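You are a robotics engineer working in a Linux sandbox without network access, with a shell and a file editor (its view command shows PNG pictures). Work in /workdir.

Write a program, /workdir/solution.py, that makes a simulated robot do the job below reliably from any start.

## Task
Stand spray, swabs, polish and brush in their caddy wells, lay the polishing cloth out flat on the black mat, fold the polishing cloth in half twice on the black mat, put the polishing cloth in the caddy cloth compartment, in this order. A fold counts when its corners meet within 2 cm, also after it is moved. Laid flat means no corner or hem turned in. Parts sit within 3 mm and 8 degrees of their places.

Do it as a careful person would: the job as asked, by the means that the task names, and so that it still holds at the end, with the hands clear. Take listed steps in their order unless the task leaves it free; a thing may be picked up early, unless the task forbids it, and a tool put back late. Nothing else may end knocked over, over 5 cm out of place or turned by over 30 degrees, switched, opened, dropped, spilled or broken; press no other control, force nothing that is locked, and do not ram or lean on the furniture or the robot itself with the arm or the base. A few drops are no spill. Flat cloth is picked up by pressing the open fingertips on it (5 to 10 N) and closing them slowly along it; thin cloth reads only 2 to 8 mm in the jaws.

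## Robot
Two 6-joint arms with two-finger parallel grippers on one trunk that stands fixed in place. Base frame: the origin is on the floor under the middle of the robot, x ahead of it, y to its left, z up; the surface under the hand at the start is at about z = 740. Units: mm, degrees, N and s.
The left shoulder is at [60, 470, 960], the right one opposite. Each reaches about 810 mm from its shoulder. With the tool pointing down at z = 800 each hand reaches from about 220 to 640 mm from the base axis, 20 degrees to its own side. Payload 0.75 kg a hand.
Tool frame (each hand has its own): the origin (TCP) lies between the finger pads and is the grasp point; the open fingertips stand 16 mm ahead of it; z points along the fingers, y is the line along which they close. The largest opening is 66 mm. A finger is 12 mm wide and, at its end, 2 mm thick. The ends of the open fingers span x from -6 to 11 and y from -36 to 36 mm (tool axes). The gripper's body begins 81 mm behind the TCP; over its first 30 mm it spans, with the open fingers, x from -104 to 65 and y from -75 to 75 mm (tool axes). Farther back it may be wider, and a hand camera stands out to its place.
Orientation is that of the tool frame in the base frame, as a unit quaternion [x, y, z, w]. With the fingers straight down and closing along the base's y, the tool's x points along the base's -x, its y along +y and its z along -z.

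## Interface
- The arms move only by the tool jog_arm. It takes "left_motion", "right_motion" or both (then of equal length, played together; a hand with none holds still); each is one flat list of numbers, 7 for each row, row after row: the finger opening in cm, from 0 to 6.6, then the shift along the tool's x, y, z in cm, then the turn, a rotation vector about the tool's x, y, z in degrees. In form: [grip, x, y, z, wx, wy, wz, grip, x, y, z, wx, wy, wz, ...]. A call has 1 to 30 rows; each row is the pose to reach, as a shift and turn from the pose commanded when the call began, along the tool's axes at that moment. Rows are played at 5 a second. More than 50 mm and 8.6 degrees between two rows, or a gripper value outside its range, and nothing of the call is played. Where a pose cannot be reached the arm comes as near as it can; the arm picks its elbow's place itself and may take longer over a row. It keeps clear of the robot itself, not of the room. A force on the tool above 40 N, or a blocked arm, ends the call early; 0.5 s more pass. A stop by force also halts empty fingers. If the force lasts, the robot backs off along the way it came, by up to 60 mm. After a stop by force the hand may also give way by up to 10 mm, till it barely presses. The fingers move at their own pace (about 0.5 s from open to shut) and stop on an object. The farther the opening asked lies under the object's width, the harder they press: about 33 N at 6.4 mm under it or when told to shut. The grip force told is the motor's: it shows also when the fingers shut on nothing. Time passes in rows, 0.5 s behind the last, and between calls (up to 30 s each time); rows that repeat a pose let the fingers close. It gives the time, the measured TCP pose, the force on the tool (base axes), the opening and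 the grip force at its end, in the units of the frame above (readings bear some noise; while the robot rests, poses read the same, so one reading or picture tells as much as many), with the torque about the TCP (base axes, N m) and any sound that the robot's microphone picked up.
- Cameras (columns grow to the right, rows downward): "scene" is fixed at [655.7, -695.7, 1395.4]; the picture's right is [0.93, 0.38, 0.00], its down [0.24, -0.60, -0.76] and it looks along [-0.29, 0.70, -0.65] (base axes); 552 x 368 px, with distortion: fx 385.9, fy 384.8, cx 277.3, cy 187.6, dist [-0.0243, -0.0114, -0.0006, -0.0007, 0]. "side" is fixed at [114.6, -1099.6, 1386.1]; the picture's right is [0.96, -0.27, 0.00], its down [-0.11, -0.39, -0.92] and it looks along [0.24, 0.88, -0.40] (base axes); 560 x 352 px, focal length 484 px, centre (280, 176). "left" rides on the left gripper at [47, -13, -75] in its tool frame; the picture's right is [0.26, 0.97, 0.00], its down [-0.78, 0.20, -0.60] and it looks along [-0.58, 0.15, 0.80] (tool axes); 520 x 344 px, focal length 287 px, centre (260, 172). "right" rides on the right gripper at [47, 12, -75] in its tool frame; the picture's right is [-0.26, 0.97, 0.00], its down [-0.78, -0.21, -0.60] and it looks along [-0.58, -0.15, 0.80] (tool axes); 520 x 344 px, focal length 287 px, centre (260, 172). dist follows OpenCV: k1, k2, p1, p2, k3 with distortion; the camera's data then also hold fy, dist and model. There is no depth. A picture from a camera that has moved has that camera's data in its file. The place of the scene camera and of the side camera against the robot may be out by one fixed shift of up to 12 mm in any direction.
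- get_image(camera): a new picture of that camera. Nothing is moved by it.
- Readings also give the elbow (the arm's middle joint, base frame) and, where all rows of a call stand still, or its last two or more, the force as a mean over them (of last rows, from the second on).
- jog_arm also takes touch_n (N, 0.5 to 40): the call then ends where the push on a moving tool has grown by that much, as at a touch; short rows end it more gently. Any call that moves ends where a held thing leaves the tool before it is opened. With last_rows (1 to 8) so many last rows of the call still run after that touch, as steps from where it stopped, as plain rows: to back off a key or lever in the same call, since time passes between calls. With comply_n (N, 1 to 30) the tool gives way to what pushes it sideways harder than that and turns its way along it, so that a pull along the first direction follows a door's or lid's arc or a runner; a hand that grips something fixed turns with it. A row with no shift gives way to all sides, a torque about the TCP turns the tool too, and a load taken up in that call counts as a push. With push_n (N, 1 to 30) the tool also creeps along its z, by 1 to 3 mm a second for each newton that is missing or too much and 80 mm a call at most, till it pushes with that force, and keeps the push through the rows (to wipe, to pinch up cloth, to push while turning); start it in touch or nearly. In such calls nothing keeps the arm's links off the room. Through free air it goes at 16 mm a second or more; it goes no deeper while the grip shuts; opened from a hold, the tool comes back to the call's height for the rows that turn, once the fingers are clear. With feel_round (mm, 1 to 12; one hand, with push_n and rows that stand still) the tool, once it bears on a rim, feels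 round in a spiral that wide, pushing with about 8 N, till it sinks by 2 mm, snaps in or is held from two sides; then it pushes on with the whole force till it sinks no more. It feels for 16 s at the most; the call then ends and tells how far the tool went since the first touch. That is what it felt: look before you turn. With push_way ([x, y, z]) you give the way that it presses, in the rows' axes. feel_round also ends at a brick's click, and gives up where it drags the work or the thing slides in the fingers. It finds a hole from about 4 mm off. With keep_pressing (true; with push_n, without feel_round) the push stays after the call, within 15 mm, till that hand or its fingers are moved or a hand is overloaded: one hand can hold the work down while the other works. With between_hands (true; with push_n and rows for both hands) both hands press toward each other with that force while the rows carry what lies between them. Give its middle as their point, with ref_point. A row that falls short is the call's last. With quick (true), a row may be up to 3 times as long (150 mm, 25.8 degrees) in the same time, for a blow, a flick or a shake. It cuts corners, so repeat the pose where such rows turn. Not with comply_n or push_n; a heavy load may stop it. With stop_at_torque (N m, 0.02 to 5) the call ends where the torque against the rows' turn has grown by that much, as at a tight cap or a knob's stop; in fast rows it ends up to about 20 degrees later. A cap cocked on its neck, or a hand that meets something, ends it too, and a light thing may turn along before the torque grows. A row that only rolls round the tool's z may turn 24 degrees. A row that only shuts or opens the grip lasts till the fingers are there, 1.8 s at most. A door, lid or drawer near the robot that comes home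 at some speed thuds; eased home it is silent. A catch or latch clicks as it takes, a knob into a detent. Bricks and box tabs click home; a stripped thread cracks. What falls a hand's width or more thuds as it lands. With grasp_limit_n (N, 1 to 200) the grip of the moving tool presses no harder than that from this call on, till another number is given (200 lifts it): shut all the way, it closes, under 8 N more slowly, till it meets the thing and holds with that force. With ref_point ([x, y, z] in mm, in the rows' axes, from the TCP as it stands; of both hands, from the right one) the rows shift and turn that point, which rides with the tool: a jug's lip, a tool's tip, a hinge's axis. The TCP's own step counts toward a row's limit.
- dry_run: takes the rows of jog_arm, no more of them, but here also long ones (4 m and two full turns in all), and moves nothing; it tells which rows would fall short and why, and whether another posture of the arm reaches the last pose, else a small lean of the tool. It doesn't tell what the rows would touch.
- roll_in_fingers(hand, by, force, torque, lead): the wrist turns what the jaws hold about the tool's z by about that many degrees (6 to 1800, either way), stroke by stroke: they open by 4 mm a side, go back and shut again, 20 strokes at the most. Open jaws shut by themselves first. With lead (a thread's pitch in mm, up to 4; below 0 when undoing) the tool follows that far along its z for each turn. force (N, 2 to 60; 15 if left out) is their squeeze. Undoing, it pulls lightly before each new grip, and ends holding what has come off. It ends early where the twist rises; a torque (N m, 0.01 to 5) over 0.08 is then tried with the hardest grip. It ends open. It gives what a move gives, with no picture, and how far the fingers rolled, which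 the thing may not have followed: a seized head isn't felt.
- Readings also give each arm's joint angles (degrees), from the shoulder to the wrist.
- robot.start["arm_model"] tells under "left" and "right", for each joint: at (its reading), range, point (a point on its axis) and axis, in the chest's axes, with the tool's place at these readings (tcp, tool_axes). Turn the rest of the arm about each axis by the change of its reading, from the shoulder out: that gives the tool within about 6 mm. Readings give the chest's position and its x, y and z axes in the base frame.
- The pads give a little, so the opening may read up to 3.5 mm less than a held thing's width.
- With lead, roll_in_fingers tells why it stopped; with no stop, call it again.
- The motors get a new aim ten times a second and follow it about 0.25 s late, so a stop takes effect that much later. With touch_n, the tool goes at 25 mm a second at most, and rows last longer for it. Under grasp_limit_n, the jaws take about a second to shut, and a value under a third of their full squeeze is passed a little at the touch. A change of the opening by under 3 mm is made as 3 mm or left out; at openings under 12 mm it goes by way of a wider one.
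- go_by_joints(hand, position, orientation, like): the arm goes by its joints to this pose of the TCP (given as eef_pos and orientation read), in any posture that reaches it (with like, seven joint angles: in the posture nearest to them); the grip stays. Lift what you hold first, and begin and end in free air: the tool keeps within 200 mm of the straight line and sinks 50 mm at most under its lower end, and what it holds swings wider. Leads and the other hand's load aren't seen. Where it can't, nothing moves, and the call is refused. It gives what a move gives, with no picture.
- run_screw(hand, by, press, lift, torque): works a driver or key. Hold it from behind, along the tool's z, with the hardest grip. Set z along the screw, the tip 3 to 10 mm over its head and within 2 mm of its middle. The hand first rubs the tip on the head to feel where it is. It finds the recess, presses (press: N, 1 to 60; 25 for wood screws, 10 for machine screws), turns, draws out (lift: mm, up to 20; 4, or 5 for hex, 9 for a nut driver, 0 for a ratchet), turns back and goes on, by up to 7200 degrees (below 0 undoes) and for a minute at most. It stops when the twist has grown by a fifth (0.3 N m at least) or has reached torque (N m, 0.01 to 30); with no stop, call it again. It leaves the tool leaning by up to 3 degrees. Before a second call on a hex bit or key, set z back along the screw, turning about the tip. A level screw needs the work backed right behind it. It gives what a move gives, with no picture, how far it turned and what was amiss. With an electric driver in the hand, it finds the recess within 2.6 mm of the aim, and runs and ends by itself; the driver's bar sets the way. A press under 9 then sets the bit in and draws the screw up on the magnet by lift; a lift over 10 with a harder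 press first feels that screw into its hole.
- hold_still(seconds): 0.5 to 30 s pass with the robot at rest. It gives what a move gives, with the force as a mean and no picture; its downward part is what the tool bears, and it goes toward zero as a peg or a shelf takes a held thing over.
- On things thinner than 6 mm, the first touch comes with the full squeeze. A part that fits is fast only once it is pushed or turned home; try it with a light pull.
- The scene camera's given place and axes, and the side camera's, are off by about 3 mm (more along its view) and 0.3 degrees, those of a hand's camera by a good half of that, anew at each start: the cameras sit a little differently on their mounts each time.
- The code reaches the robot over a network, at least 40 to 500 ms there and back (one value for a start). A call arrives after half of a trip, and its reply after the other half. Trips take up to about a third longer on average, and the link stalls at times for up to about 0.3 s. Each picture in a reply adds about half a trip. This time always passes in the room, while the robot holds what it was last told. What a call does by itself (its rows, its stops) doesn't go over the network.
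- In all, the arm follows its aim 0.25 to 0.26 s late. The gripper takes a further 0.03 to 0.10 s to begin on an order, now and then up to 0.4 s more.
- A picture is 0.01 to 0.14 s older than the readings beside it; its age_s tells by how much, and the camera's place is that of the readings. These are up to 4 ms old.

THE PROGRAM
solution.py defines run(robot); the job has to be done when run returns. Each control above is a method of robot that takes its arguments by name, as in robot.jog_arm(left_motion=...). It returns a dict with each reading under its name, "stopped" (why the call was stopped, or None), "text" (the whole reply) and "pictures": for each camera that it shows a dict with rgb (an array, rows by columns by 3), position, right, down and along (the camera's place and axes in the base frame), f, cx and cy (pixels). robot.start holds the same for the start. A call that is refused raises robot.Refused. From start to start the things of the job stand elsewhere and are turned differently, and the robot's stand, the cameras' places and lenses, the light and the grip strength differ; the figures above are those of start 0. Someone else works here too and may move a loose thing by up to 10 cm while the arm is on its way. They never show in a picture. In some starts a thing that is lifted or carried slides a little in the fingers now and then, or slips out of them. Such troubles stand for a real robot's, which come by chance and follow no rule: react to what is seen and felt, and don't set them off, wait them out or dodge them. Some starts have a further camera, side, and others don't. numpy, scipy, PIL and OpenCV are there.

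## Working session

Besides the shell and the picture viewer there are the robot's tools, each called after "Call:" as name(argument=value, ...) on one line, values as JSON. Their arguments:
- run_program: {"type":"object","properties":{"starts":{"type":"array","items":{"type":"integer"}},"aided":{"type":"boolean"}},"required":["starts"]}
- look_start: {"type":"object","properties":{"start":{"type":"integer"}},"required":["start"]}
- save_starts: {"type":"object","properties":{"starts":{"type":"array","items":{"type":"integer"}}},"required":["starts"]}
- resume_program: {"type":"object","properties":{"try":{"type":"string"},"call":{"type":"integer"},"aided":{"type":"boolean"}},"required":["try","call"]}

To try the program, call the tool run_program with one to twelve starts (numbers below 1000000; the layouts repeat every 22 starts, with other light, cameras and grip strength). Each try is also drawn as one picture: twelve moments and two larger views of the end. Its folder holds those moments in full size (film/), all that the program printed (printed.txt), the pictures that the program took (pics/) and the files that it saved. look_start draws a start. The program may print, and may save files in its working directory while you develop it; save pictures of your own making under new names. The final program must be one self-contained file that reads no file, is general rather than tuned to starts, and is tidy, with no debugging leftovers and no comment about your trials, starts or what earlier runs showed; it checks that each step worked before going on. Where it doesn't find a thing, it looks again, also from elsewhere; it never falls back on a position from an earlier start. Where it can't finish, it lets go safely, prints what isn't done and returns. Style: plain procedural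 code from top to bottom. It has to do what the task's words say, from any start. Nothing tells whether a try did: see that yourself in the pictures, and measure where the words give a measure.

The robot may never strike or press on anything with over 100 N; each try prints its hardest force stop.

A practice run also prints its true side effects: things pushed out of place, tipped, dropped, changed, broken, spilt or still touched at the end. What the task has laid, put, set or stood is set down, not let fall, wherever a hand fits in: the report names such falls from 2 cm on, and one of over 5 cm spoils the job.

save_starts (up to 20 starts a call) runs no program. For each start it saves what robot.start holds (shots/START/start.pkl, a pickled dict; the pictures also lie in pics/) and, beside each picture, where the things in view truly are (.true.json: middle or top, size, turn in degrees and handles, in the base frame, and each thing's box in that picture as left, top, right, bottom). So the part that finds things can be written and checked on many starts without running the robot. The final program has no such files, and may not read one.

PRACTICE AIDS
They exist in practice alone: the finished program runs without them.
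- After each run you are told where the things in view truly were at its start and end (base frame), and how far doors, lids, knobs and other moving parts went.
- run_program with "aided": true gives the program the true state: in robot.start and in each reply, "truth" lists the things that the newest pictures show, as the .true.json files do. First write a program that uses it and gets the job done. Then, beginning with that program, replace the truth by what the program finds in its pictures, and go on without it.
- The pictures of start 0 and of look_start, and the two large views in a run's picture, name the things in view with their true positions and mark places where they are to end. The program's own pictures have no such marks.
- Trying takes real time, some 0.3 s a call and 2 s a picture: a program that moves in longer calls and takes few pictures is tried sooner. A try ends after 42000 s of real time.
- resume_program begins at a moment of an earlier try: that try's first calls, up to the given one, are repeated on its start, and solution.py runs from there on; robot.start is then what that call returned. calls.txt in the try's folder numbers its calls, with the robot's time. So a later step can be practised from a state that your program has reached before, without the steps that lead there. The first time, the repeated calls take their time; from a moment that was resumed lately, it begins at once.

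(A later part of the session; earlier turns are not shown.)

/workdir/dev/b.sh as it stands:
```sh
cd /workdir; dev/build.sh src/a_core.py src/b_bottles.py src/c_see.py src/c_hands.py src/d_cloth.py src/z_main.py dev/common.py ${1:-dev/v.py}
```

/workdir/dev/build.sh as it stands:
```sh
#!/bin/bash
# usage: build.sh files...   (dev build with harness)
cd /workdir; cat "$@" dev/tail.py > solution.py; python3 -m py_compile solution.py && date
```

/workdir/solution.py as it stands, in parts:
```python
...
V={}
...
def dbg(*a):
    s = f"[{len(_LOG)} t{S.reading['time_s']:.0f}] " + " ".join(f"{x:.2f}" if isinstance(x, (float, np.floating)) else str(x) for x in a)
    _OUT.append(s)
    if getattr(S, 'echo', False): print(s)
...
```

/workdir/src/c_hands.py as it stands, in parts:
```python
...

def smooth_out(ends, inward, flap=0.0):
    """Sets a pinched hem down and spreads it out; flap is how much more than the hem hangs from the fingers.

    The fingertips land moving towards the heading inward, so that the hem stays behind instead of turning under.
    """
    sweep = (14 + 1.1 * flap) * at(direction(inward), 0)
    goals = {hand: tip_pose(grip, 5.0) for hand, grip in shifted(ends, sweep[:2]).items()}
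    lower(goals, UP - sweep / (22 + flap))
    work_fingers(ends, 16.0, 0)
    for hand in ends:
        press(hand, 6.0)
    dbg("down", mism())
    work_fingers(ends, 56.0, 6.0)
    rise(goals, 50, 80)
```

```bash
cd /workdir && cat > dev/v.py <<'E'
STARTS=[66,67,69,72,73,76,79,81,83,84,85,86]
def variant(k):
    V.update(steps=15,redo=0,redo1=0,by='corner',left=60.0,right=45.0,lift=[22,26][k//2%2],wide=[8,11][k%2])
    dbg('variant',{k:V[k] for k in ('lift','wide')})
E
sed -i 's/def smooth_out(ends, inward, flap=0.0):/def smooth_out(ends, inward):/; s/"""Sets a pinched hem down and spreads it out; flap is how much more than the hem hangs from the fingers./"""Sets a pinched hem down and spreads it out./; s/sweep = (14 + 1.1 \* flap) \* at/sweep = 14 * at/; s/UP - sweep \/ (22 + flap))/UP - sweep \/ 22)/' src/c_hands.py && grep -n flap src/*.py; sh dev/b.sh; sed -i 's/^STARTS=\[66/STARTS=[0,3,66/' solution.py; python dev/t_mock.py 0 3 2>&1 | cut -c1-200 | head -30; sh dev/b.sh
```

```text
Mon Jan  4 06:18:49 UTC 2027
== 0
   pull
   laid 360 {'left': (array([309.,  30.]), array([-64.,   0.])), 'right': (array([ 457., -205.]), array([134.,   0.]))}
   draw raw_flat 65.78 {'left': (([-30. , 134.2]), ([66. , -2.6])), 'right': (([ -14. , -134.2]), ([65.4, -4.2]))}
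   laid 205 {'left': (array([446.,  84.]), array([-93.,   0.])), 'right': (array([ 430., -202.]), array([87.,  0.]))}
  call 129 ['hands close 16'] [1760, 1727, 1630, 1275, 1229, 1193, 232, 208]
  call 130 ['hands close 14'] [1760, 1727, 1630, 1275, 1229, 1193, 232, 208]
  call 131 ['hands close 12'] [1760, 1727, 1630, 1275, 1229, 1193, 232, 208]
  call 134 ['hands close 14', 'hands close 18'] [1760, 1727, 1630, 1277, 1237, 232, 208]
   laid 190 {'left': (array([345., -43.]), array([-32.,  24.])), 'right': (array([ 458., -115.]), array([-32.,   0.]))}
   stow True  route [ -84.8 -262.2  -70.   -40.    63.    29. ] [ 4.7 34.7  0.4]
   t 298 calls 190 cpu 5
== 3
   pull
   laid 360 {'left': (array([306.,  28.]), array([-62.,   0.])), 'right': (array([ 483., -176.]), array([143.,   0.]))}
   draw raw_flat 65.66 {'left': (([-14. , 134.4]), ([65.6,  6.3])), 'right': (([ -14. , -134.4]), ([65.2,  5.1]))}
   laid 205 {'left': (array([443., 123.]), array([-85.,   0.])), 'right': (array([ 467., -163.]), array([95.,  0.]))}
  call 128 ['hands close 16'] [1760, 1727, 1630, 1275, 1229, 1193, 232, 208]
  call 129 ['hands close 14'] [1760, 1727, 1630, 1275, 1229, 1193, 232, 208]
  call 130 ['hands close 12'] [1760, 1727, 1630, 1275, 1229, 1193, 232, 208]
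  call 133 ['hands close 14', 'hands close 18'] [1760, 1727, 1630, 1277, 1237, 232, 208]
   laid 190 {'left': (array([351., -25.]), array([-24.,  24.])), 'right': (array([473., -80.]), array([-24.,   0.]))}
   stow True  route [ -77.  -304.9  -70.   -40.    63.    29. ] [-3.5 37.6  1.5]
   t 298 calls 188 cpu 5
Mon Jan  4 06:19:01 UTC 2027
```

Call:
run_program(starts=[66,67,69,72,73,76,79,81,83,84,85,86], aided=true)

```text
start 66: the program ran to its end; ended at 1140 s after 832 calls; force stops 0; side effects: none; picture: runs/036_start66/film.png
truly, at the start (base frame, mm): spray bottle middle [293.0, 143.0, 791.0], turned 93.0 degrees; swab tube middle [340.0, 249.0, 781.0], turned -36.0 degrees; polish bottle middle [308.0, 427.0, 777.0], turned 44.0 degrees; lens brush middle [363.0, 410.0, 780.0], turned -122.0 degrees; polishing cloth middle [544.0, -66.0, 756.0], its own corners [[564.0, 45.0, 741.0], [556.0, -48.0, 741.0], [621.0, -171.0, 745.0], [433.0, -35.0, 741.0]], 31% lying open; black mat top [479.0, -76.0, 740.0], turned -93.0 degrees; caddy cloth compartment top [495.0, 229.0, 744.0], turned -93.0 degrees; disc care caddy middle [497.0, 269.0, 753.0], turned -93.0 degrees
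truly, at the end (base frame, mm): spray bottle middle [576.0, 363.0, 795.0], turned 144.0 degrees; swab tube middle [526.0, 367.0, 785.0], turned 0.0 degrees; polish bottle middle [479.0, 369.0, 781.0], turned 51.0 degrees; lens brush middle [434.0, 372.0, 784.0], turned -112.0 degrees; polishing cloth middle [359.0, -70.0, 745.0], its own corners [[379.0, -257.0, 741.0], [510.0, -4.0, 752.0], [272.0, 65.0, 741.0], [393.0, -154.0, 742.0]], 59% lying open; black mat top [479.0, -76.0, 740.0], turned -93.0 degrees; caddy cloth compartment top [495.0, 229.0, 744.0], turned -93.0 degrees; disc care caddy middle [497.0, 268.0, 753.0], turned -93.0 degrees
Not done: polishing cloth (the cloth is not folded and stowed)

start 67: the program ran to its end; ended at 694 s after 567 calls; force stops 0; side effects: none; picture: runs/036_start67/film.png
truly, at the start (base frame, mm): spray bottle middle [348.0, 228.0, 791.0], turned -139.0 degrees; swab tube middle [366.0, 93.0, 781.0], turned 29.0 degrees; polish bottle middle [323.0, 313.0, 777.0], turned 102.0 degrees; lens brush middle [309.0, 403.0, 780.0], turned -59.0 degrees; polishing cloth middle [595.0, -124.0, 753.0], its own corners [[610.0, -9.0, 741.0], [605.0, -108.0, 741.0], [636.0, -265.0, 741.0], [472.0, -119.0, 741.0]], 35% lying open; black mat top [494.0, -73.0, 740.0], turned -94.0 degrees; caddy cloth compartment top [515.0, 232.0, 744.0], turned -94.0 degrees; disc care caddy middle [517.0, 272.0, 753.0], turned -94.0 degrees
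truly, at the end (base frame, mm): spray bottle middle [598.0, 367.0, 795.0], turned -103.0 degrees; swab tube middle [549.0, 369.0, 785.0], turned 76.0 degrees; polish bottle middle [501.0, 373.0, 781.0], turned 129.0 degrees; lens brush middle [456.0, 376.0, 784.0], turned -44.0 degrees; polishing cloth middle [535.0, 250.0, 748.0], its own corners [[472.0, 177.0, 746.0], [470.0, 173.0, 752.0], [470.0, 174.0, 747.0], [457.0, 188.0, 745.0]], 26% lying open; black mat top [494.0, -73.0, 740.0], turned -94.0 degrees; caddy cloth compartment top [515.0, 232.0, 744.0], turned -94.0 degrees; disc care caddy middle [518.0, 272.0, 753.0], turned -94.0 degrees

start 69: the program ran to its end; ended at 1500 s after 878 calls; force stops 0; side effects: none; picture: runs/036_start69/film.png
truly, at the start (base frame, mm): spray bottle middle [476.0, 131.0, 791.0], turned -110.0 degrees; swab tube middle [308.0, 480.0, 781.0], turned 131.0 degrees; polish bottle middle [293.0, 324.0, 777.0], turned -52.0 degrees; lens brush middle [290.0, 372.0, 780.0], turned -68.0 degrees; polishing cloth middle [533.0, -57.0, 752.0], its own corners [[483.0, 46.0, 741.0], [538.0, -20.0, 741.0], [672.0, -137.0, 741.0], [425.0, -104.0, 743.0]], 38% lying open; black mat top [498.0, -31.0, 740.0], turned -85.0 degrees; caddy cloth compartment top [474.0, 273.0, 744.0], turned -85.0 degrees; disc care caddy middle [471.0, 312.0, 753.0], turned -85.0 degrees
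truly, at the end (base frame, mm): spray bottle middle [538.0, 417.0, 795.0], turned -67.0 degrees; swab tube middle [487.0, 414.0, 785.0], turned 129.0 degrees; polish bottle middle [440.0, 409.0, 781.0], turned 38.0 degrees; lens brush middle [395.0, 406.0, 784.0], turned -56.0 degrees; polishing cloth middle [492.0, -40.0, 742.0], its own corners [[625.0, 118.0, 748.0], [653.0, -166.0, 741.0], [363.0, -204.0, 746.0], [337.0, 89.0, 741.0]], 97% lying open; black mat top [498.0, -31.0, 740.0], turned -85.0 degrees; caddy cloth compartment top [474.0, 273.0, 744.0], turned -86.0 degrees; disc care caddy middle [471.0, 312.0, 753.0], turned -86.0 degrees
Not done: polishing cloth (the cloth is not folded and stowed)

start 72: the program ran to its end; ended at 1319 s after 893 calls; force stops 0; side effects: none; picture: runs/036_start72/film.png
truly, at the start (base frame, mm): spray bottle middle [367.0, 272.0, 791.0], turned 123.0 degrees; swab tube middle [382.0, -24.0, 781.0], turned 102.0 degrees; polish bottle middle [323.0, 417.0, 777.0], turned 171.0 degrees; lens brush middle [326.0, 362.0, 780.0], turned -81.0 degrees; polishing cloth middle [568.0, -113.0, 754.0], its own corners [[542.0, -11.0, 741.0], [581.0, -83.0, 741.0], [677.0, -224.0, 741.0], [455.0, -142.0, 741.0]], 35% lying open; black mat top [498.0, -100.0, 740.0], turned -94.0 degrees; caddy cloth compartment top [517.0, 205.0, 744.0], turned -94.0 degrees; disc care caddy middle [519.0, 244.0, 753.0], turned -94.0 degrees
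truly, at the end (base frame, mm): spray bottle middle [600.0, 339.0, 795.0], turned 152.0 degrees; swab tube middle [550.0, 342.0, 785.0], turned 155.0 degrees; polish bottle middle [503.0, 345.0, 781.0], turned -128.0 degrees; lens brush middle [458.0, 348.0, 784.0], turned -61.0 degrees; polishing cloth middle [428.0, -85.0, 744.0], its own corners [[323.0, -224.0, 747.0], [553.0, -235.0, 742.0], [572.0, 55.0, 750.0], [342.0, 60.0, 747.0]], 85% lying open; black mat top [498.0, -100.0, 740.0], turned -94.0 degrees; caddy cloth compartment top [517.0, 205.0, 744.0], turned -94.0 degrees; disc care caddy middle [520.0, 244.0, 753.0], turned -94.0 degrees
Not done: polishing cloth (the cloth is not folded and stowed)

start 73: the program ran to its end; ended at 866 s after 635 calls; force stops 0; side effects: none; picture: runs/036_start73/film.png
truly, at the start (base frame, mm): spray bottle middle [363.0, 90.0, 791.0], turned 99.0 degrees; swab tube middle [296.0, 154.0, 781.0], turned -126.0 degrees; polish bottle middle [328.0, 336.0, 777.0], turned 17.0 degrees; lens brush middle [328.0, 419.0, 780.0], turned -91.0 degrees; polishing cloth middle [528.0, -193.0, 753.0], its own corners [[525.0, -74.0, 741.0], [539.0, -170.0, 741.0], [633.0, -315.0, 741.0], [415.0, -202.0, 741.0]], 34% lying open; black mat top [487.0, -75.0, 740.0], turned -92.0 degrees; caddy cloth compartment top [498.0, 230.0, 744.0], turned -92.0 degrees; disc care caddy middle [500.0, 270.0, 753.0], turned -92.0 degrees
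truly, at the end (base frame, mm): spray bottle middle [578.0, 366.0, 795.0], turned 148.0 degrees; swab tube middle [529.0, 368.0, 785.0], turned -77.0 degrees; polish bottle middle [481.0, 370.0, 781.0], turned 52.0 degrees; lens brush middle [436.0, 372.0, 784.0], turned -81.0 degrees; polishing cloth middle [520.0, 237.0, 751.0], its own corners [[464.0, 162.0, 747.0], [459.0, 159.0, 753.0], [460.0, 160.0, 748.0], [448.0, 171.0, 745.0]], 25% lying open; black mat top [487.0, -75.0, 740.0], turned -92.0 degrees; caddy cloth compartment top [499.0, 230.0, 744.0], turned -92.0 degrees; disc care caddy middle [500.0, 270.0, 753.0], turned -92.0 degrees

start 76: the program ran to its end; ended at 1149 s after 802 calls; force stops 0; side effects: none; picture: runs/036_start76/film.png
truly, at the start (base frame, mm): spray bottle middle [405.0, 45.0, 791.0], turned -75.0 degrees; swab tube middle [369.0, -42.0, 781.0], turned -133.0 degrees; polish bottle middle [325.0, 430.0, 777.0], turned -161.0 degrees; lens brush middle [437.0, 420.0, 780.0], turned -86.0 degrees; polishing cloth middle [497.0, -121.0, 755.0], its own corners [[472.0, -15.0, 741.0], [507.0, -93.0, 741.0], [601.0, -238.0, 741.0], [385.0, -130.0, 741.0]], 34% lying open; black mat top [438.0, -108.0, 740.0], turned -96.0 degrees; caddy cloth compartment top [471.0, 196.0, 744.0], turned -96.0 degrees; disc care caddy middle [475.0, 235.0, 753.0], turned -96.0 degrees
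truly, at the end (base frame, mm): spray bottle middle [560.0, 325.0, 795.0], turned -29.0 degrees; swab tube middle [510.0, 331.0, 785.0], turned -83.0 degrees; polish bottle middle [463.0, 337.0, 781.0], turned -157.0 degrees; lens brush middle [417.0, 342.0, 784.0], turned -85.0 degrees; polishing cloth middle [457.0, -80.0, 744.0], its own corners [[603.0, 63.0, 750.0], [317.0, 63.0, 741.0], [318.0, -174.0, 756.0], [585.0, -212.0, 761.0]], 84% lying open; black mat top [438.0, -108.0, 740.0], turned -96.0 degrees; caddy cloth compartment top [471.0, 196.0, 744.0], turned -96.0 degrees; disc care caddy middle [476.0, 235.0, 753.0], turned -96.0 degrees
Not done: polishing cloth (the cloth is not folded and stowed)

start 79: the program ran to its end; ended at 1170 s after 876 calls; force stops 0; side effects: none; picture: runs/036_start79/film.png
truly, at the start (base frame, mm): spray bottle middle [346.0, 42.0, 791.0], turned -160.0 degrees; swab tube middle [275.0, 399.0, 781.0], turned 40.0 degrees; polish bottle middle [273.0, 318.0, 777.0], turned -141.0 degrees; lens brush middle [314.0, 243.0, 780.0], turned -124.0 degrees; polishing cloth middle [583.0, -101.0, 754.0], its own corners [[564.0, 12.0, 741.0], [593.0, -72.0, 741.0], [689.0, -222.0, 741.0], [468.0, -112.0, 741.0]], 36% lying open; black mat top [480.0, -79.0, 740.0], turned -90.0 degrees; caddy cloth compartment top [482.0, 227.0, 744.0], turned -90.0 degrees; disc care caddy middle [482.0, 266.0, 753.0], turned -90.0 degrees
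truly, at the end (base frame, mm): spray bottle middle [556.0, 369.0, 795.0], turned -105.0 degrees; swab tube middle [506.0, 371.0, 785.0], turned 78.0 degrees; polish bottle middle [458.0, 372.0, 781.0], turned -105.0 degrees; lens brush middle [413.0, 373.0, 784.0], turned -81.0 degrees; polishing cloth middle [460.0, -64.0, 743.0], its own corners [[512.0, 83.0, 748.0], [303.0, 61.0, 741.0], [347.0, -231.0, 748.0], [553.0, -186.0, 751.0]], 85% lying open; black mat top [480.0, -79.0, 740.0], turned -90.0 degrees; caddy cloth compartment top [479.0, 232.0, 744.0], turned -92.0 degrees; disc care caddy middle [480.0, 271.0, 753.0], turned -92.0 degrees
Not done: polishing cloth (the cloth is not folded and stowed)

start 81: the program ran to its end; ended at 815 s after 651 calls; force stops 0; side effects: none; picture: runs/036_start81/film.png
truly, at the start (base frame, mm): spray bottle middle [325.0, 218.0, 791.0], turned 66.0 degrees; swab tube middle [335.0, 2.0, 781.0], turned 157.0 degrees; polish bottle middle [280.0, 367.0, 777.0], turned -107.0 degrees; lens brush middle [316.0, 268.0, 780.0], turned -74.0 degrees; polishing cloth middle [505.0, -55.0, 755.0], its own corners [[452.0, 45.0, 741.0], [514.0, -38.0, 741.0], [636.0, -148.0, 741.0], [403.0, -117.0, 741.0]], 33% lying open; black mat top [483.0, -83.0, 740.0], turned -90.0 degrees; caddy cloth compartment top [485.0, 222.0, 744.0], turned -90.0 degrees; disc care caddy middle [485.0, 262.0, 753.0], turned -90.0 degrees
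truly, at the end (base frame, mm): spray bottle middle [560.0, 361.0, 795.0], turned 139.0 degrees; swab tube middle [511.0, 361.0, 785.0], turned -144.0 degrees; polish bottle middle [463.0, 362.0, 781.0], turned -80.0 degrees; lens brush middle [418.0, 362.0, 784.0], turned -35.0 degrees; polishing cloth middle [508.0, 228.0, 750.0], its own corners [[453.0, 153.0, 746.0], [449.0, 153.0, 755.0], [446.0, 155.0, 749.0], [448.0, 152.0, 748.0]], 24% lying open; black mat top [483.0, -83.0, 740.0], turned -90.0 degrees; caddy cloth compartment top [485.0, 222.0, 744.0], turned -91.0 degrees; disc care caddy middle [486.0, 262.0, 753.0], turned -91.0 degrees

start 83: the program ran to its end; ended at 1244 s after 835 calls; force stops 3, the hardest at 40 N; side effects: none; picture: runs/036_start83/film.png
truly, at the start (base frame, mm): spray bottle middle [335.0, 394.0, 791.0], turned -92.0 degrees; swab tube middle [291.0, 144.0, 781.0], turned 20.0 degrees; polish bottle middle [377.0, 21.0, 777.0], turned -98.0 degrees; lens brush middle [301.0, 232.0, 780.0], turned -96.0 degrees; polishing cloth middle [498.0, -131.0, 754.0], its own corners [[500.0, -20.0, 741.0], [517.0, -117.0, 741.0], [577.0, -278.0, 741.0], [370.0, -124.0, 741.0]], 38% lying open; black mat top [475.0, -112.0, 740.0], turned -93.0 degrees; caddy cloth compartment top [493.0, 193.0, 744.0], turned -93.0 degrees; disc care caddy middle [496.0, 232.0, 753.0], turned -93.0 degrees
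truly, at the end (base frame, mm): spray bottle middle [576.0, 327.0, 795.0], turned -80.0 degrees; swab tube middle [527.0, 331.0, 785.0], turned 73.0 degrees; polish bottle middle [478.0, 333.0, 781.0], turned -48.0 degrees; lens brush middle [434.0, 336.0, 784.0], turned -58.0 degrees; polishing cloth middle [425.0, -100.0, 743.0], its own corners [[572.0, 38.0, 741.0], [298.0, 53.0, 741.0], [281.0, -238.0, 741.0], [554.0, -254.0, 746.0]], 94% lying open; black mat top [475.0, -112.0, 740.0], turned -93.0 degrees; caddy cloth compartment top [494.0, 193.0, 744.0], turned -93.0 degrees; disc care caddy middle [496.0, 232.0, 753.0], turned -93.0 degrees
Not done: polishing cloth (the cloth is not folded and stowed)

start 84: the program ran to its end; ended at 683 s after 534 calls; force stops 0; side effects: none; picture: runs/036_start84/film.png
truly, at the start (base frame, mm): spray bottle middle [337.0, 455.0, 791.0], turned 153.0 degrees; swab tube middle [315.0, 227.0, 781.0], turned 14.0 degrees; polish bottle middle [321.0, -3.0, 777.0], turned -7.0 degrees; lens brush middle [319.0, 308.0, 780.0], turned -78.0 degrees; polishing cloth middle [571.0, -34.0, 754.0], its own corners [[547.0, 79.0, 741.0], [579.0, -8.0, 741.0], [673.0, -156.0, 741.0], [459.0, -45.0, 744.0]], 36% lying open; black mat top [486.0, -63.0, 740.0], turned -90.0 degrees; caddy cloth compartment top [488.0, 243.0, 744.0], turned -90.0 degrees; disc care caddy middle [488.0, 282.0, 753.0], turned -90.0 degrees
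truly, at the end (base frame, mm): spray bottle middle [563.0, 381.0, 795.0], turned 152.0 degrees; swab tube middle [513.0, 382.0, 785.0], turned 56.0 degrees; polish bottle middle [465.0, 382.0, 781.0], turned 54.0 degrees; lens brush middle [421.0, 383.0, 784.0], turned -47.0 degrees; polishing cloth middle [508.0, 248.0, 749.0], its own corners [[456.0, 161.0, 746.0], [450.0, 167.0, 753.0], [449.0, 170.0, 749.0], [449.0, 167.0, 748.0]], 25% lying open; black mat top [486.0, -63.0, 740.0], turned -90.0 degrees; caddy cloth compartment top [488.0, 243.0, 744.0], turned -90.0 degrees; disc care caddy middle [488.0, 282.0, 753.0], turned -90.0 degrees

start 85: the program ran to its end; ended at 1315 s after 958 calls; force stops 0; side effects: none; picture: runs/036_start85/film.png
truly, at the start (base frame, mm): spray bottle middle [314.0, 316.0, 791.0], turned 150.0 degrees; swab tube middle [447.0, 64.0, 781.0], turned 145.0 degrees; polish bottle middle [337.0, 265.0, 777.0], turned 172.0 degrees; lens brush middle [419.0, 439.0, 780.0], turned -75.0 degrees; polishing cloth middle [475.0, -132.0, 755.0], its own corners [[468.0, -16.0, 741.0], [494.0, -99.0, 741.0], [571.0, -256.0, 741.0], [387.0, -138.0, 741.0]], 35% lying open; black mat top [463.0, -87.0, 740.0], turned -95.0 degrees; caddy cloth compartment top [491.0, 217.0, 744.0], turned -95.0 degrees; disc care caddy middle [494.0, 257.0, 753.0], turned -95.0 degrees
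truly, at the end (base frame, mm): spray bottle middle [577.0, 349.0, 795.0], turned -152.0 degrees; swab tube middle [528.0, 354.0, 785.0], turned -175.0 degrees; polish bottle middle [481.0, 358.0, 781.0], turned -156.0 degrees; lens brush middle [435.0, 363.0, 784.0], turned -78.0 degrees; polishing cloth middle [414.0, -70.0, 743.0], its own corners [[265.0, -202.0, 741.0], [532.0, -216.0, 749.0], [561.0, 62.0, 752.0], [314.0, 76.0, 745.0]], 89% lying open; black mat top [463.0, -87.0, 740.0], turned -95.0 degrees; caddy cloth compartment top [491.0, 217.0, 744.0], turned -95.0 degrees; disc care caddy middle [495.0, 256.0, 753.0], turned -95.0 degrees
Not done: polishing cloth (the cloth is not folded and stowed)

start 86: the program ran to its end; ended at 1182 s after 895 calls; force stops 0; side effects: none; picture: runs/036_start86/film.png
truly, at the start (base frame, mm): spray bottle middle [323.0, 125.0, 791.0], turned -116.0 degrees; swab tube middle [433.0, 429.0, 781.0], turned 98.0 degrees; polish bottle middle [324.0, 452.0, 777.0], turned -38.0 degrees; lens brush middle [312.0, 247.0, 780.0], turned -62.0 degrees; polishing cloth middle [507.0, -162.0, 754.0], its own corners [[504.0, -54.0, 741.0], [521.0, -135.0, 741.0], [581.0, -305.0, 741.0], [434.0, -156.0, 741.0]], 34% lying open; black mat top [488.0, -94.0, 740.0], turned -92.0 degrees; caddy cloth compartment top [501.0, 211.0, 744.0], turned -92.0 degrees; disc care caddy middle [502.0, 250.0, 753.0], turned -92.0 degrees
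truly, at the end (base frame, mm): spray bottle middle [581.0, 346.0, 795.0], turned -64.0 degrees; swab tube middle [531.0, 349.0, 785.0], turned 101.0 degrees; polish bottle middle [484.0, 352.0, 781.0], turned -36.0 degrees; lens brush middle [438.0, 354.0, 784.0], turned -15.0 degrees; polishing cloth middle [431.0, -62.0, 743.0], its own corners [[575.0, 79.0, 744.0], [564.0, -217.0, 741.0], [276.0, -192.0, 741.0], [335.0, 87.0, 741.0]], 90% lying open; black mat top [488.0, -94.0, 740.0], turned -92.0 degrees; caddy cloth compartment top [501.0, 211.0, 744.0], turned -92.0 degrees; disc care caddy middle [503.0, 250.0, 753.0], turned -92.0 degrees
Not done: polishing cloth (the cloth is not folded and stowed)
```

```bash
cd /workdir; python dev/sum.py runs/036_start* | sed -E 's/ top[0-9]+//g; s/TRY tent ([0-9.]+) D[0-9,]+/tent \1/; s/(shut \[[^]]*\]) D[0-9,]+/\1/; s/ o[01]\.[0-9]+//; s/\) \|/)/' | awk '/==/{n=0;f=0;print;next} /fold1/{f=1} f&&n<5{print;n++}' | cut -c1-190
```

```text
== 036_start66 {lift=22,wide=8} real 3670 
 417 fold1 s0.51 152x304 S142,300,145,297 d1,7,4,2 h4 D4,4,297,297,295,300 (5,147,2)(-2,-150,1)(-6,-148,1)(2,150,2) tent 4.10; shut [4.1,2.6];
 467 miss s0.50 153x296 S133,288,147,292 d5,11,4,4 h4 D2,13,278,290,289,279 | tent 3.20; shut [3.2,4.2];
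 533 fold2 s0.27 176x154 S142,149,147,144 d7,0,32,5 h11 D7,38,12,44,50,5 (-13,11,2)(-2,5,2)(22,-25,3)(-6,9,2) shut [0.0];
 561 miss s0.27 175x156 S144,152,146,145 d6,0,27,4 h12 D8,38,15,46,52,8 | shut [0.0];
 589 miss s0.27 173x156 S144,152,147,145 d6,1,24,4 h11 D7,39,14,47,52,8 | shut [0.0];
== 036_start67 {lift=22,wide=11} real 2073 
 416 fold1 s0.50 152x306 S142,298,143,297 d2,8,6,1 h5 D7,5,297,297,293,302 (3,146,1)(1,-151,3)(-2,-147,1)(-2,151,2) tent 3.60; shut [3.6,10.5];
 465 miss s0.50 154x297 S149,292,146,290 d2,2,5,3 h3 D6,5,287,290,285,292 | tent 4.20; shut [4.1,4.4];
 528 fold2 s0.27 162x158 S150,147,149,144 d5,9,12,2 h4 D18,4,7,19,5,19 (-5,1,1)(-2,5,6)(-2,5,2)(10,-10,1) shut [3.6];
 566 stow s0.26 165x149 S138,134,161,132 d14,4,13,6 h5 D18,5,7,19,3,21 (-5,1,6)(-3,5,12)(-3,4,7)(10,-10,5)
== 036_start69 {lift=26,wide=8} real 4791 
 448 fold1 s0.51 151x304 S143,298,146,302 d1,3,4,2 h1 D2,3,296,298,296,297 (1,148,1)(1,-149,3)(-2,-149,1)(0,149,1) tent 3.60; shut [3.6,2.3];
 497 miss s0.49 152x296 S135,291,143,285 d6,7,5,4 h8 D4,15,277,293,290,279 | tent 3.20; shut [3.2,7.2];
 551 miss s0.49 154x298 S132,294,148,284 d4,9,3,3 h6 D3,24,272,290,293,269 | tent 2.50; shut [2.5,7.5];
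 602 miss s0.49 153x301 S132,298,148,283 d3,10,4,3 h6 D2,30,270,295,297,268 | tent 2.70; shut [2.6,3.6];
 669 fold2 s0.28 165x168 S134,152,162,144 d1,12,17,5 h8 D5,34,24,10,15,27 (-1,-5,1)(-17,13,5)(14,-3,3)(4,-5,3) shut [1.7];
== 036_start72 {lift=26,wide=11} real 4205 
 460 fold1 s0.50 153x305 S141,301,141,292 d0,4,10,3 h5 D6,5,295,296,292,300 (3,146,2)(1,-150,4)(-3,-146,1)(-1,150,2) tent 3.20; shut [3.2,7.6];
 508 miss s0.50 155x297 S146,294,148,283 d3,3,5,4 h8 D4,5,288,291,287,292 | tent 2.90; shut [2.9,4.3];
 570 fold2 s0.28 156x172 S144,160,150,147 d5,4,14,3 h4 D17,7,29,17,32,16 (-14,14,3)(5,-7,11)(7,-11,5)(1,5,1) shut [2.5]; LOSTr;
 616 unfold s0.33 149x267 S97,251,58,250 d6,44,18,33 h7 D81,149,136,60,33,209 | shut [8.6,1.8];
 666 spread s0.72 288x293 S283,282,143,290 d9,6,17,12 h13 D282,286,285,94,254,376 | shut [2.5,1.8];
== 036_start73 {lift=22,wide=8} real 2784 
 427 fold1 s0.50 153x305 S142,296,142,291 d1,7,10,0 h5 D10,5,296,298,293,301 (5,146,1)(2,-150,3)(-2,-147,1)(-5,151,2) tent 2.90; shut [2.9,8.4];
 476 miss s0.50 155x298 S148,293,140,282 d3,4,11,3 h7 D10,4,285,293,285,293 | tent 2.60; shut [2.6,7.8];
 529 miss s0.51 154x302 S149,295,140,290 d3,3,10,3 h4 D10,3,287,295,286,295 | tent 2.60; shut [2.6,3.8];
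 596 fold2 s0.27 163x158 S151,147,150,145 d4,9,11,3 h4 D18,5,9,17,7,20 (-6,1,2)(-1,6,8)(0,5,3)(8,-11,1) shut [3.5];
 634 stow s0.25 165x148 S143,126,157,142 d6,0,12,13 h9 D18,5,8,16,4,18 (-6,2,7)(-1,4,13)(-2,3,8)(9,-9,5)
== 036_start76 {lift=22,wide=11} real 3406 
 426 fold1 s0.50 151x303 S139,299,143,293 d1,5,9,2 h5 D5,8,296,298,294,299 (8,147,4)(-2,-149,2)(-10,-148,1)(4,150,2) tent 3.20; shut [3.2,8.0];
 475 miss s0.50 153x300 S143,293,148,289 d3,3,6,3 h2 D6,4,290,295,290,295 | tent 3.20; shut [3.2,3.6];
 541 fold2 s0.27 164x159 S143,155,149,145 d4,7,15,2 h3 D22,3,6,26,4,27 (-1,3,1)(0,8,5)(1,7,2)(0,-19,1) shut [0.8];
 568 miss s0.27 166x159 S143,156,147,145 d4,4,20,2 h4 D19,4,12,24,9,26 | shut [3.4];
 596 miss s0.27 166x159 S142,155,147,145 d4,5,19,3 h4 D17,4,13,23,9,26 | shut [1.8];
== 036_start79 {lift=26,wide=8} real 3833 
 455 fold1 s0.50 154x303 S142,299,146,296 d1,9,4,2 h6 D1,9,296,297,297,297 (5,148,2)(1,-148,3)(-8,-149,1)(3,149,1) tent 4.20; shut [4.2,1.9];
 505 miss s0.49 156x297 S153,275,143,289 d1,18,4,5 h11 D9,26,266,292,284,273 | tent 3.00; shut [3.0,3.2];
 568 fold2 s0.28 166x164 S148,126,160,145 d6,11,25,6 h7 D18,39,11,10,28,28 (-9,4,1)(-14,14,1)(15,-12,3)(7,-5,1) shut [3.0];
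 614 unfold s0.52 173x386 S96,308,176,287 d9,7,137,1 h32 D214,271,111,175,380,106 | shut [3.0,1.8];
 665 spread s0.77 292x301 S290,261,190,303 d1,5,21,0 h8 D258,291,111,285,371,271 | shut [0.0,2.1];
== 036_start81 {lift=26,wide=11} real 2588 
 441 fold1 s0.50 151x306 S143,301,142,298 d1,4,7,2 h5 D6,6,296,298,294,301 (4,147,3)(1,-150,3)(-4,-147,1)(-1,151,1) tent 3.50; shut [3.5,9.0];
 493 miss s0.51 154x301 S147,294,148,293 d2,4,5,2 h3 D7,6,290,295,289,295 | tent 3.10; shut [3.1,7.4];
 547 miss s0.51 157x298 S145,294,148,291 d2,3,8,2 h6 D2,5,292,292,292,292 | tent 3.10; shut [3.1,4.3];
 612 fold2 s0.27 157x154 S149,147,150,146 d4,5,4,5 h2 D7,6,10,4,11,7 (-6,2,2)(1,0,10)(4,-3,5)(1,0,3) shut [3.1];
 650 stow s0.24 157x147 S142,137,143,142 d10,2,4,9 h9 D5,7,9,3,7,7 (-4,1,6)(0,0,15)(3,-2,9)(1,1,8)
== 036_start83 {lift=22,wide=8} real 4057 
 409 fold1 s0.50 153x302 S146,295,146,297 d1,9,3,1 h6 D2,13,295,297,298,294 (2,149,2)(5,-147,2)(-8,-150,1)(1,148,1) tent 3.50; shut [3.5,2.8];
 460 miss s0.49 155x296 S147,290,147,286 d1,8,4,2 h10 D3,14,289,293,293,288 | tent 3.20; shut [3.2,4.0];
 526 fold2 s0.29 173x164 S151,156,146,145 d3,6,29,4 h11 D7,42,9,43,50,2 (-11,12,2)(-3,8,4)(19,-28,2)(-5,8,3) shut [0.0];
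 554 miss s0.28 172x160 S152,155,146,145 d4,4,27,4 h11 D7,46,7,43,50,3 | shut [0.0];
 583 miss s0.28 173x159 S152,151,148,145 d4,5,25,3 h11 D6,48,8,48,54,2 | shut [0.0];
== 036_start84 {lift=22,wide=11} real 1978 
 432 fold1 s0.50 153x304 S140,299,143,294 d1,5,8,2 h4 D5,7,297,297,294,300 (5,147,2)(0,-150,3)(-6,-147,1)(1,150,1) tent 4.30; shut [4.3,4.2];
 497 fold2 s0.26 157x154 S146,151,151,143 d4,7,4,2 h2 D10,3,13,2,13,5 (-9,1,1)(3,1,8)(4,-1,5)(2,-1,3) shut [3.1];
 533 stow s0.26 155x155 S146,152,143,143 d6,0,7,6 h4 D9,5,11,3,11,5 (-4,6,6)(1,-1,13)(1,-4,9)(2,-1,8)
== 036_start85 {lift=26,wide=8} real 4334 
 546 fold1 s0.50 149x305 S139,301,134,294 d2,8,8,6 h2 D15,6,296,294,299,291 (-1,150,1)(0,-146,1)(6,-149,1)(-5,145,15) tent 3.90; shut [3.9,9.7];
 596 miss s0.50 153x298 S144,290,138,291 d4,4,6,8 h2 D16,4,289,283,289,282 | tent 3.90; LOSTr; shut [3.9,3.6];
 664 fold2 s0.27 165x160 S141,155,145,144 d4,8,18,3 h5 D30,2,23,25,24,24 (16,-7,2)(-1,9,2)(-1,10,4)(-14,-11,1) LOSTr; shut [1.5];
 711 unfold s0.50 197x381 S28,375,19,376 d5,46,82,4 h11 D230,218,227,219,369,10 | LOSTr; shut [2.7,2.2];
 758 turn s0.41 247x280 S29,274,238,342 d40,25,6,28 h31 D225,213,223,204,320,11 | shut [2.7,2.9];
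== 036_start86 {lift=26,wide=11} real 4015 
 522 fold1 s0.50 152x313 S141,295,139,295 d3,6,20,2 h11 D36,15,295,285,309,271 (-11,157,1)(4,-138,1)(11,-151,1)(-4,132,27) tent 3.00; shut [3.0,2.9];
 573 miss s0.45 166x279 S150,262,140,242 d3,9,31,1 h12 D38,20,276,254,279,251 | shut [3.1,3.8];
 620 turn s0.39 144x301 S103,270,134,286 d15,2,3,17 h22 D60,8,293,277,290,278 | shut [0.0,1.8];
 652 spread s0.44 163x301 S100,289,159,292 d6,0,16,6 h14 D87,8,293,274,287,279 | shut [2.2,1.8];
 703 spread s0.94 290x302 S275,298,239,295 d12,4,23,14 h4 D227,274,295,276,396,361 | shut [2.1,2.2];
```

```bash
cd /workdir && nproc; cat dev/near.py; cat dev/orth2.py; grep -n -A4 "TRY tent" runs/036_start66/dbg.txt | cut -c1-150 | head -12; ls runs/036_start66/pics | wc -l; df -h . | tail -1
```

```text
2
"""near.py out cols crop scale cam rundir:marker ... : picture of that camera taken last before each marker line"""
import sys,re,cv2,numpy as np
sys.path.insert(0,'/workdir/dev'); from replay import *
out,cols,crop,scale,cam=sys.argv[1:6]; x0,y0,x1,y1=map(int,crop.split(',')); tiles=[]
for a in sys.argv[6:]:
    d,marker=a.split(':'); _,log,_=load(d)
    for m in re.finditer(r'\[(\d+) t\d+\] (%s)(.*)'%marker,open(d+'/dbg.txt').read()):
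        f=[r['pictures'][cam]['file'] for _,_,r in log[:int(m[1])] if cam in r['pictures']][-1]
        im=cv2.imread(f).astype(np.float32)[y0:y1,x0:x1]; b,g,r=np.moveaxis(im,-1,0); k=((b-r)>25)&(b>90); L=cv2.GaussianBlur(im.mean(2),(0,0),0.8)
        if k.sum()>100: e=np.clip(175+(L-np.median(L[k]))*2.5,30,255); im=np.where(k[...,None],np.stack([e,e*0.9,e*0.7],-1),im)
        im=cv2.resize(im.astype(np.uint8),None,fx=float(scale),fy=float(scale),interpolation=cv2.INTER_CUBIC if float(scale)>1 else cv2.INTER_AREA)
        cv2.putText(im,d.split('start')[-1]+' '+(m[2]+m[3])[:24],(4,14),0,0.45,(0,255,255),1); tiles.append(im)
cols=int(cols); tiles+=[tiles[0]*0]*(-len(tiles)%cols)
cv2.imwrite(out,np.vstack([np.hstack(tiles[i:i+cols]) for i in range(0,len(tiles),cols)]))
"""orth2.py out cols half scale run:call ... : enhanced top-down picture from the 4 hand pictures before that call"""
import sys,glob,re,cv2,numpy as np
sys.path.insert(0,'/workdir/dev'); from replay import *
G={'dbg':lambda *a:0}; exec(open('/workdir/src/a_core.py').read()+open('/workdir/src/c_see.py').read(),G)
out,cols,half,scale=sys.argv[1:5]; half=float(half); scale=float(scale); tiles=[]; cache={}
for a in sys.argv[5:]:
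    name,calls=a.split(':'); d='/workdir/runs/'+name.replace('_','_start',1)
    for call in map(int,calls.split(',')):
        vs=list(views_of(d,G,('left','right'),span=(call-16,call)))[-4:]
        t=next((v[3]['polishing cloth'] for v in vs if 'polishing cloth' in v[3]),None)
        c=np.array(t['centre'][:2]) if t else G['frame']('mat')[:2]
        grid=G['table_grid'](c,(half,half),1/scale)[::-1,::-1]; acc=0; ws=0
        for _,v,_,_ in vs:
            px=G['project'](v,G['at'](grid,742)); w=G['sample'](cv2.distanceTransform(np.pad(v.free,1).astype(np.uint8),cv2.DIST_L2,3)[1:-1,1:-1],px).clip(0,40)**2
            im=np.stack([G['sample'](v.rgb[...,k],px) for k in (2,1,0)],-1); m_=(G['sample'](G['cloth_colour'](v),px)>0.5)&(w>0)
            if m_.sum()>100:
                L=im.mean(2); bg=cv2.GaussianBlur(L*m_,(0,0),25*scale)/(cv2.GaussianBlur(m_*1.0,(0,0),25*scale)+1e-6); e=np.clip(170+(L/(bg+1)-1)*500,40,255); im=np.where(m_[...,None],np.stack([e,e*0.9,e*0.7],-1),im*0.6)
            acc=acc+im*w[...,None]; ws=ws+w
        im=np.ascontiguousarray((acc/(ws[...,None]+1e-6)).astype(np.uint8))
        for i,p in enumerate(t['own_corners'] if t else []):
            q=(int((c[1]+half-p[1])*scale),int((c[0]+half-p[0])*scale)); cv2.circle(im,q,2,(0,0,255),-1); cv2.putText(im,f'{i}:{p[2]-740:.0f}',q,0,0.4,(0,0,255),1)
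        cv2.putText(im,f"{name} {call} {t and t['lies_open']}",(4,14),0,0.5,(0,255,255),1); tiles.append(im)
cols=int(cols); tiles+=[tiles[0]*0]*(-len(tiles)%cols)
cv2.imwrite(out,np.vstack([np.hstack(tiles[i:i+cols]) for i in range(0,len(tiles),cols)]))
106:[436 t549] TRY tent 4.10  D4,3,288,289,286,290 top43
107-[443 t554] air [ 0.1 -0.1 -0.4] 
108-[446 t562] shut [4.1, 2.6]  D8,12,271,286,280,277 top41
109-[450 t568] pressed {'left': (array([ 2.8, -4.7, -5. ]), 0.0)}
110-[467 t592] SEE miss s0.50 153x296 S133,288,147,292 d5,11,4,4 h4 o0.50 D2,13,278,290,289,279 top15 | -35.14 [-88.2 -11.7] ([[533, -11, 743], [371, 
--
116:[486 t616] TRY tent 3.20  D2,10,281,290,289,282 top42
117-[497 t624] air [ 1.9  0.2 -1.3] 
118-[500 t633] shut [3.2, 4.2]  D2,25,248,269,268,249 top42
119-[504 t636] half [3.2, 4.2]  D2,24,236,255,255,236 top67
120-[509 t646] hang [3.2, 4.1] D4,41,21,43,46,21 top184 (-9,13,36)(10,7,44)(9,-28,21)(-9,9,35)
444
/dev/vda        252G  7.2G   74G   9% /
```

```bash
cd /workdir && sed -i 's/    for m in re.finditer(r.\\\[(\\d+) t\\d+\\\] (%s)(.\*).%marker,open(d+.\/dbg.txt.).read()):/    for m in list(re.finditer(r"\\[(\\d+) t\\d+\\] (%s)(.*)"%marker,open(d+"\/dbg.txt").read()))[:int(__import__("os").environ.get("N",99))]:/' dev/near.py && N=1 python dev/near.py view/a.png 4 90,0,430,230 1.15 right $(for s in 66 69 79 83 67 72 73 81; do echo runs/036_start$s:air; done) runs/036_start84:air runs/035_start43:air runs/035_start44:air runs/035_start53:air
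```

```text
(no output)
```

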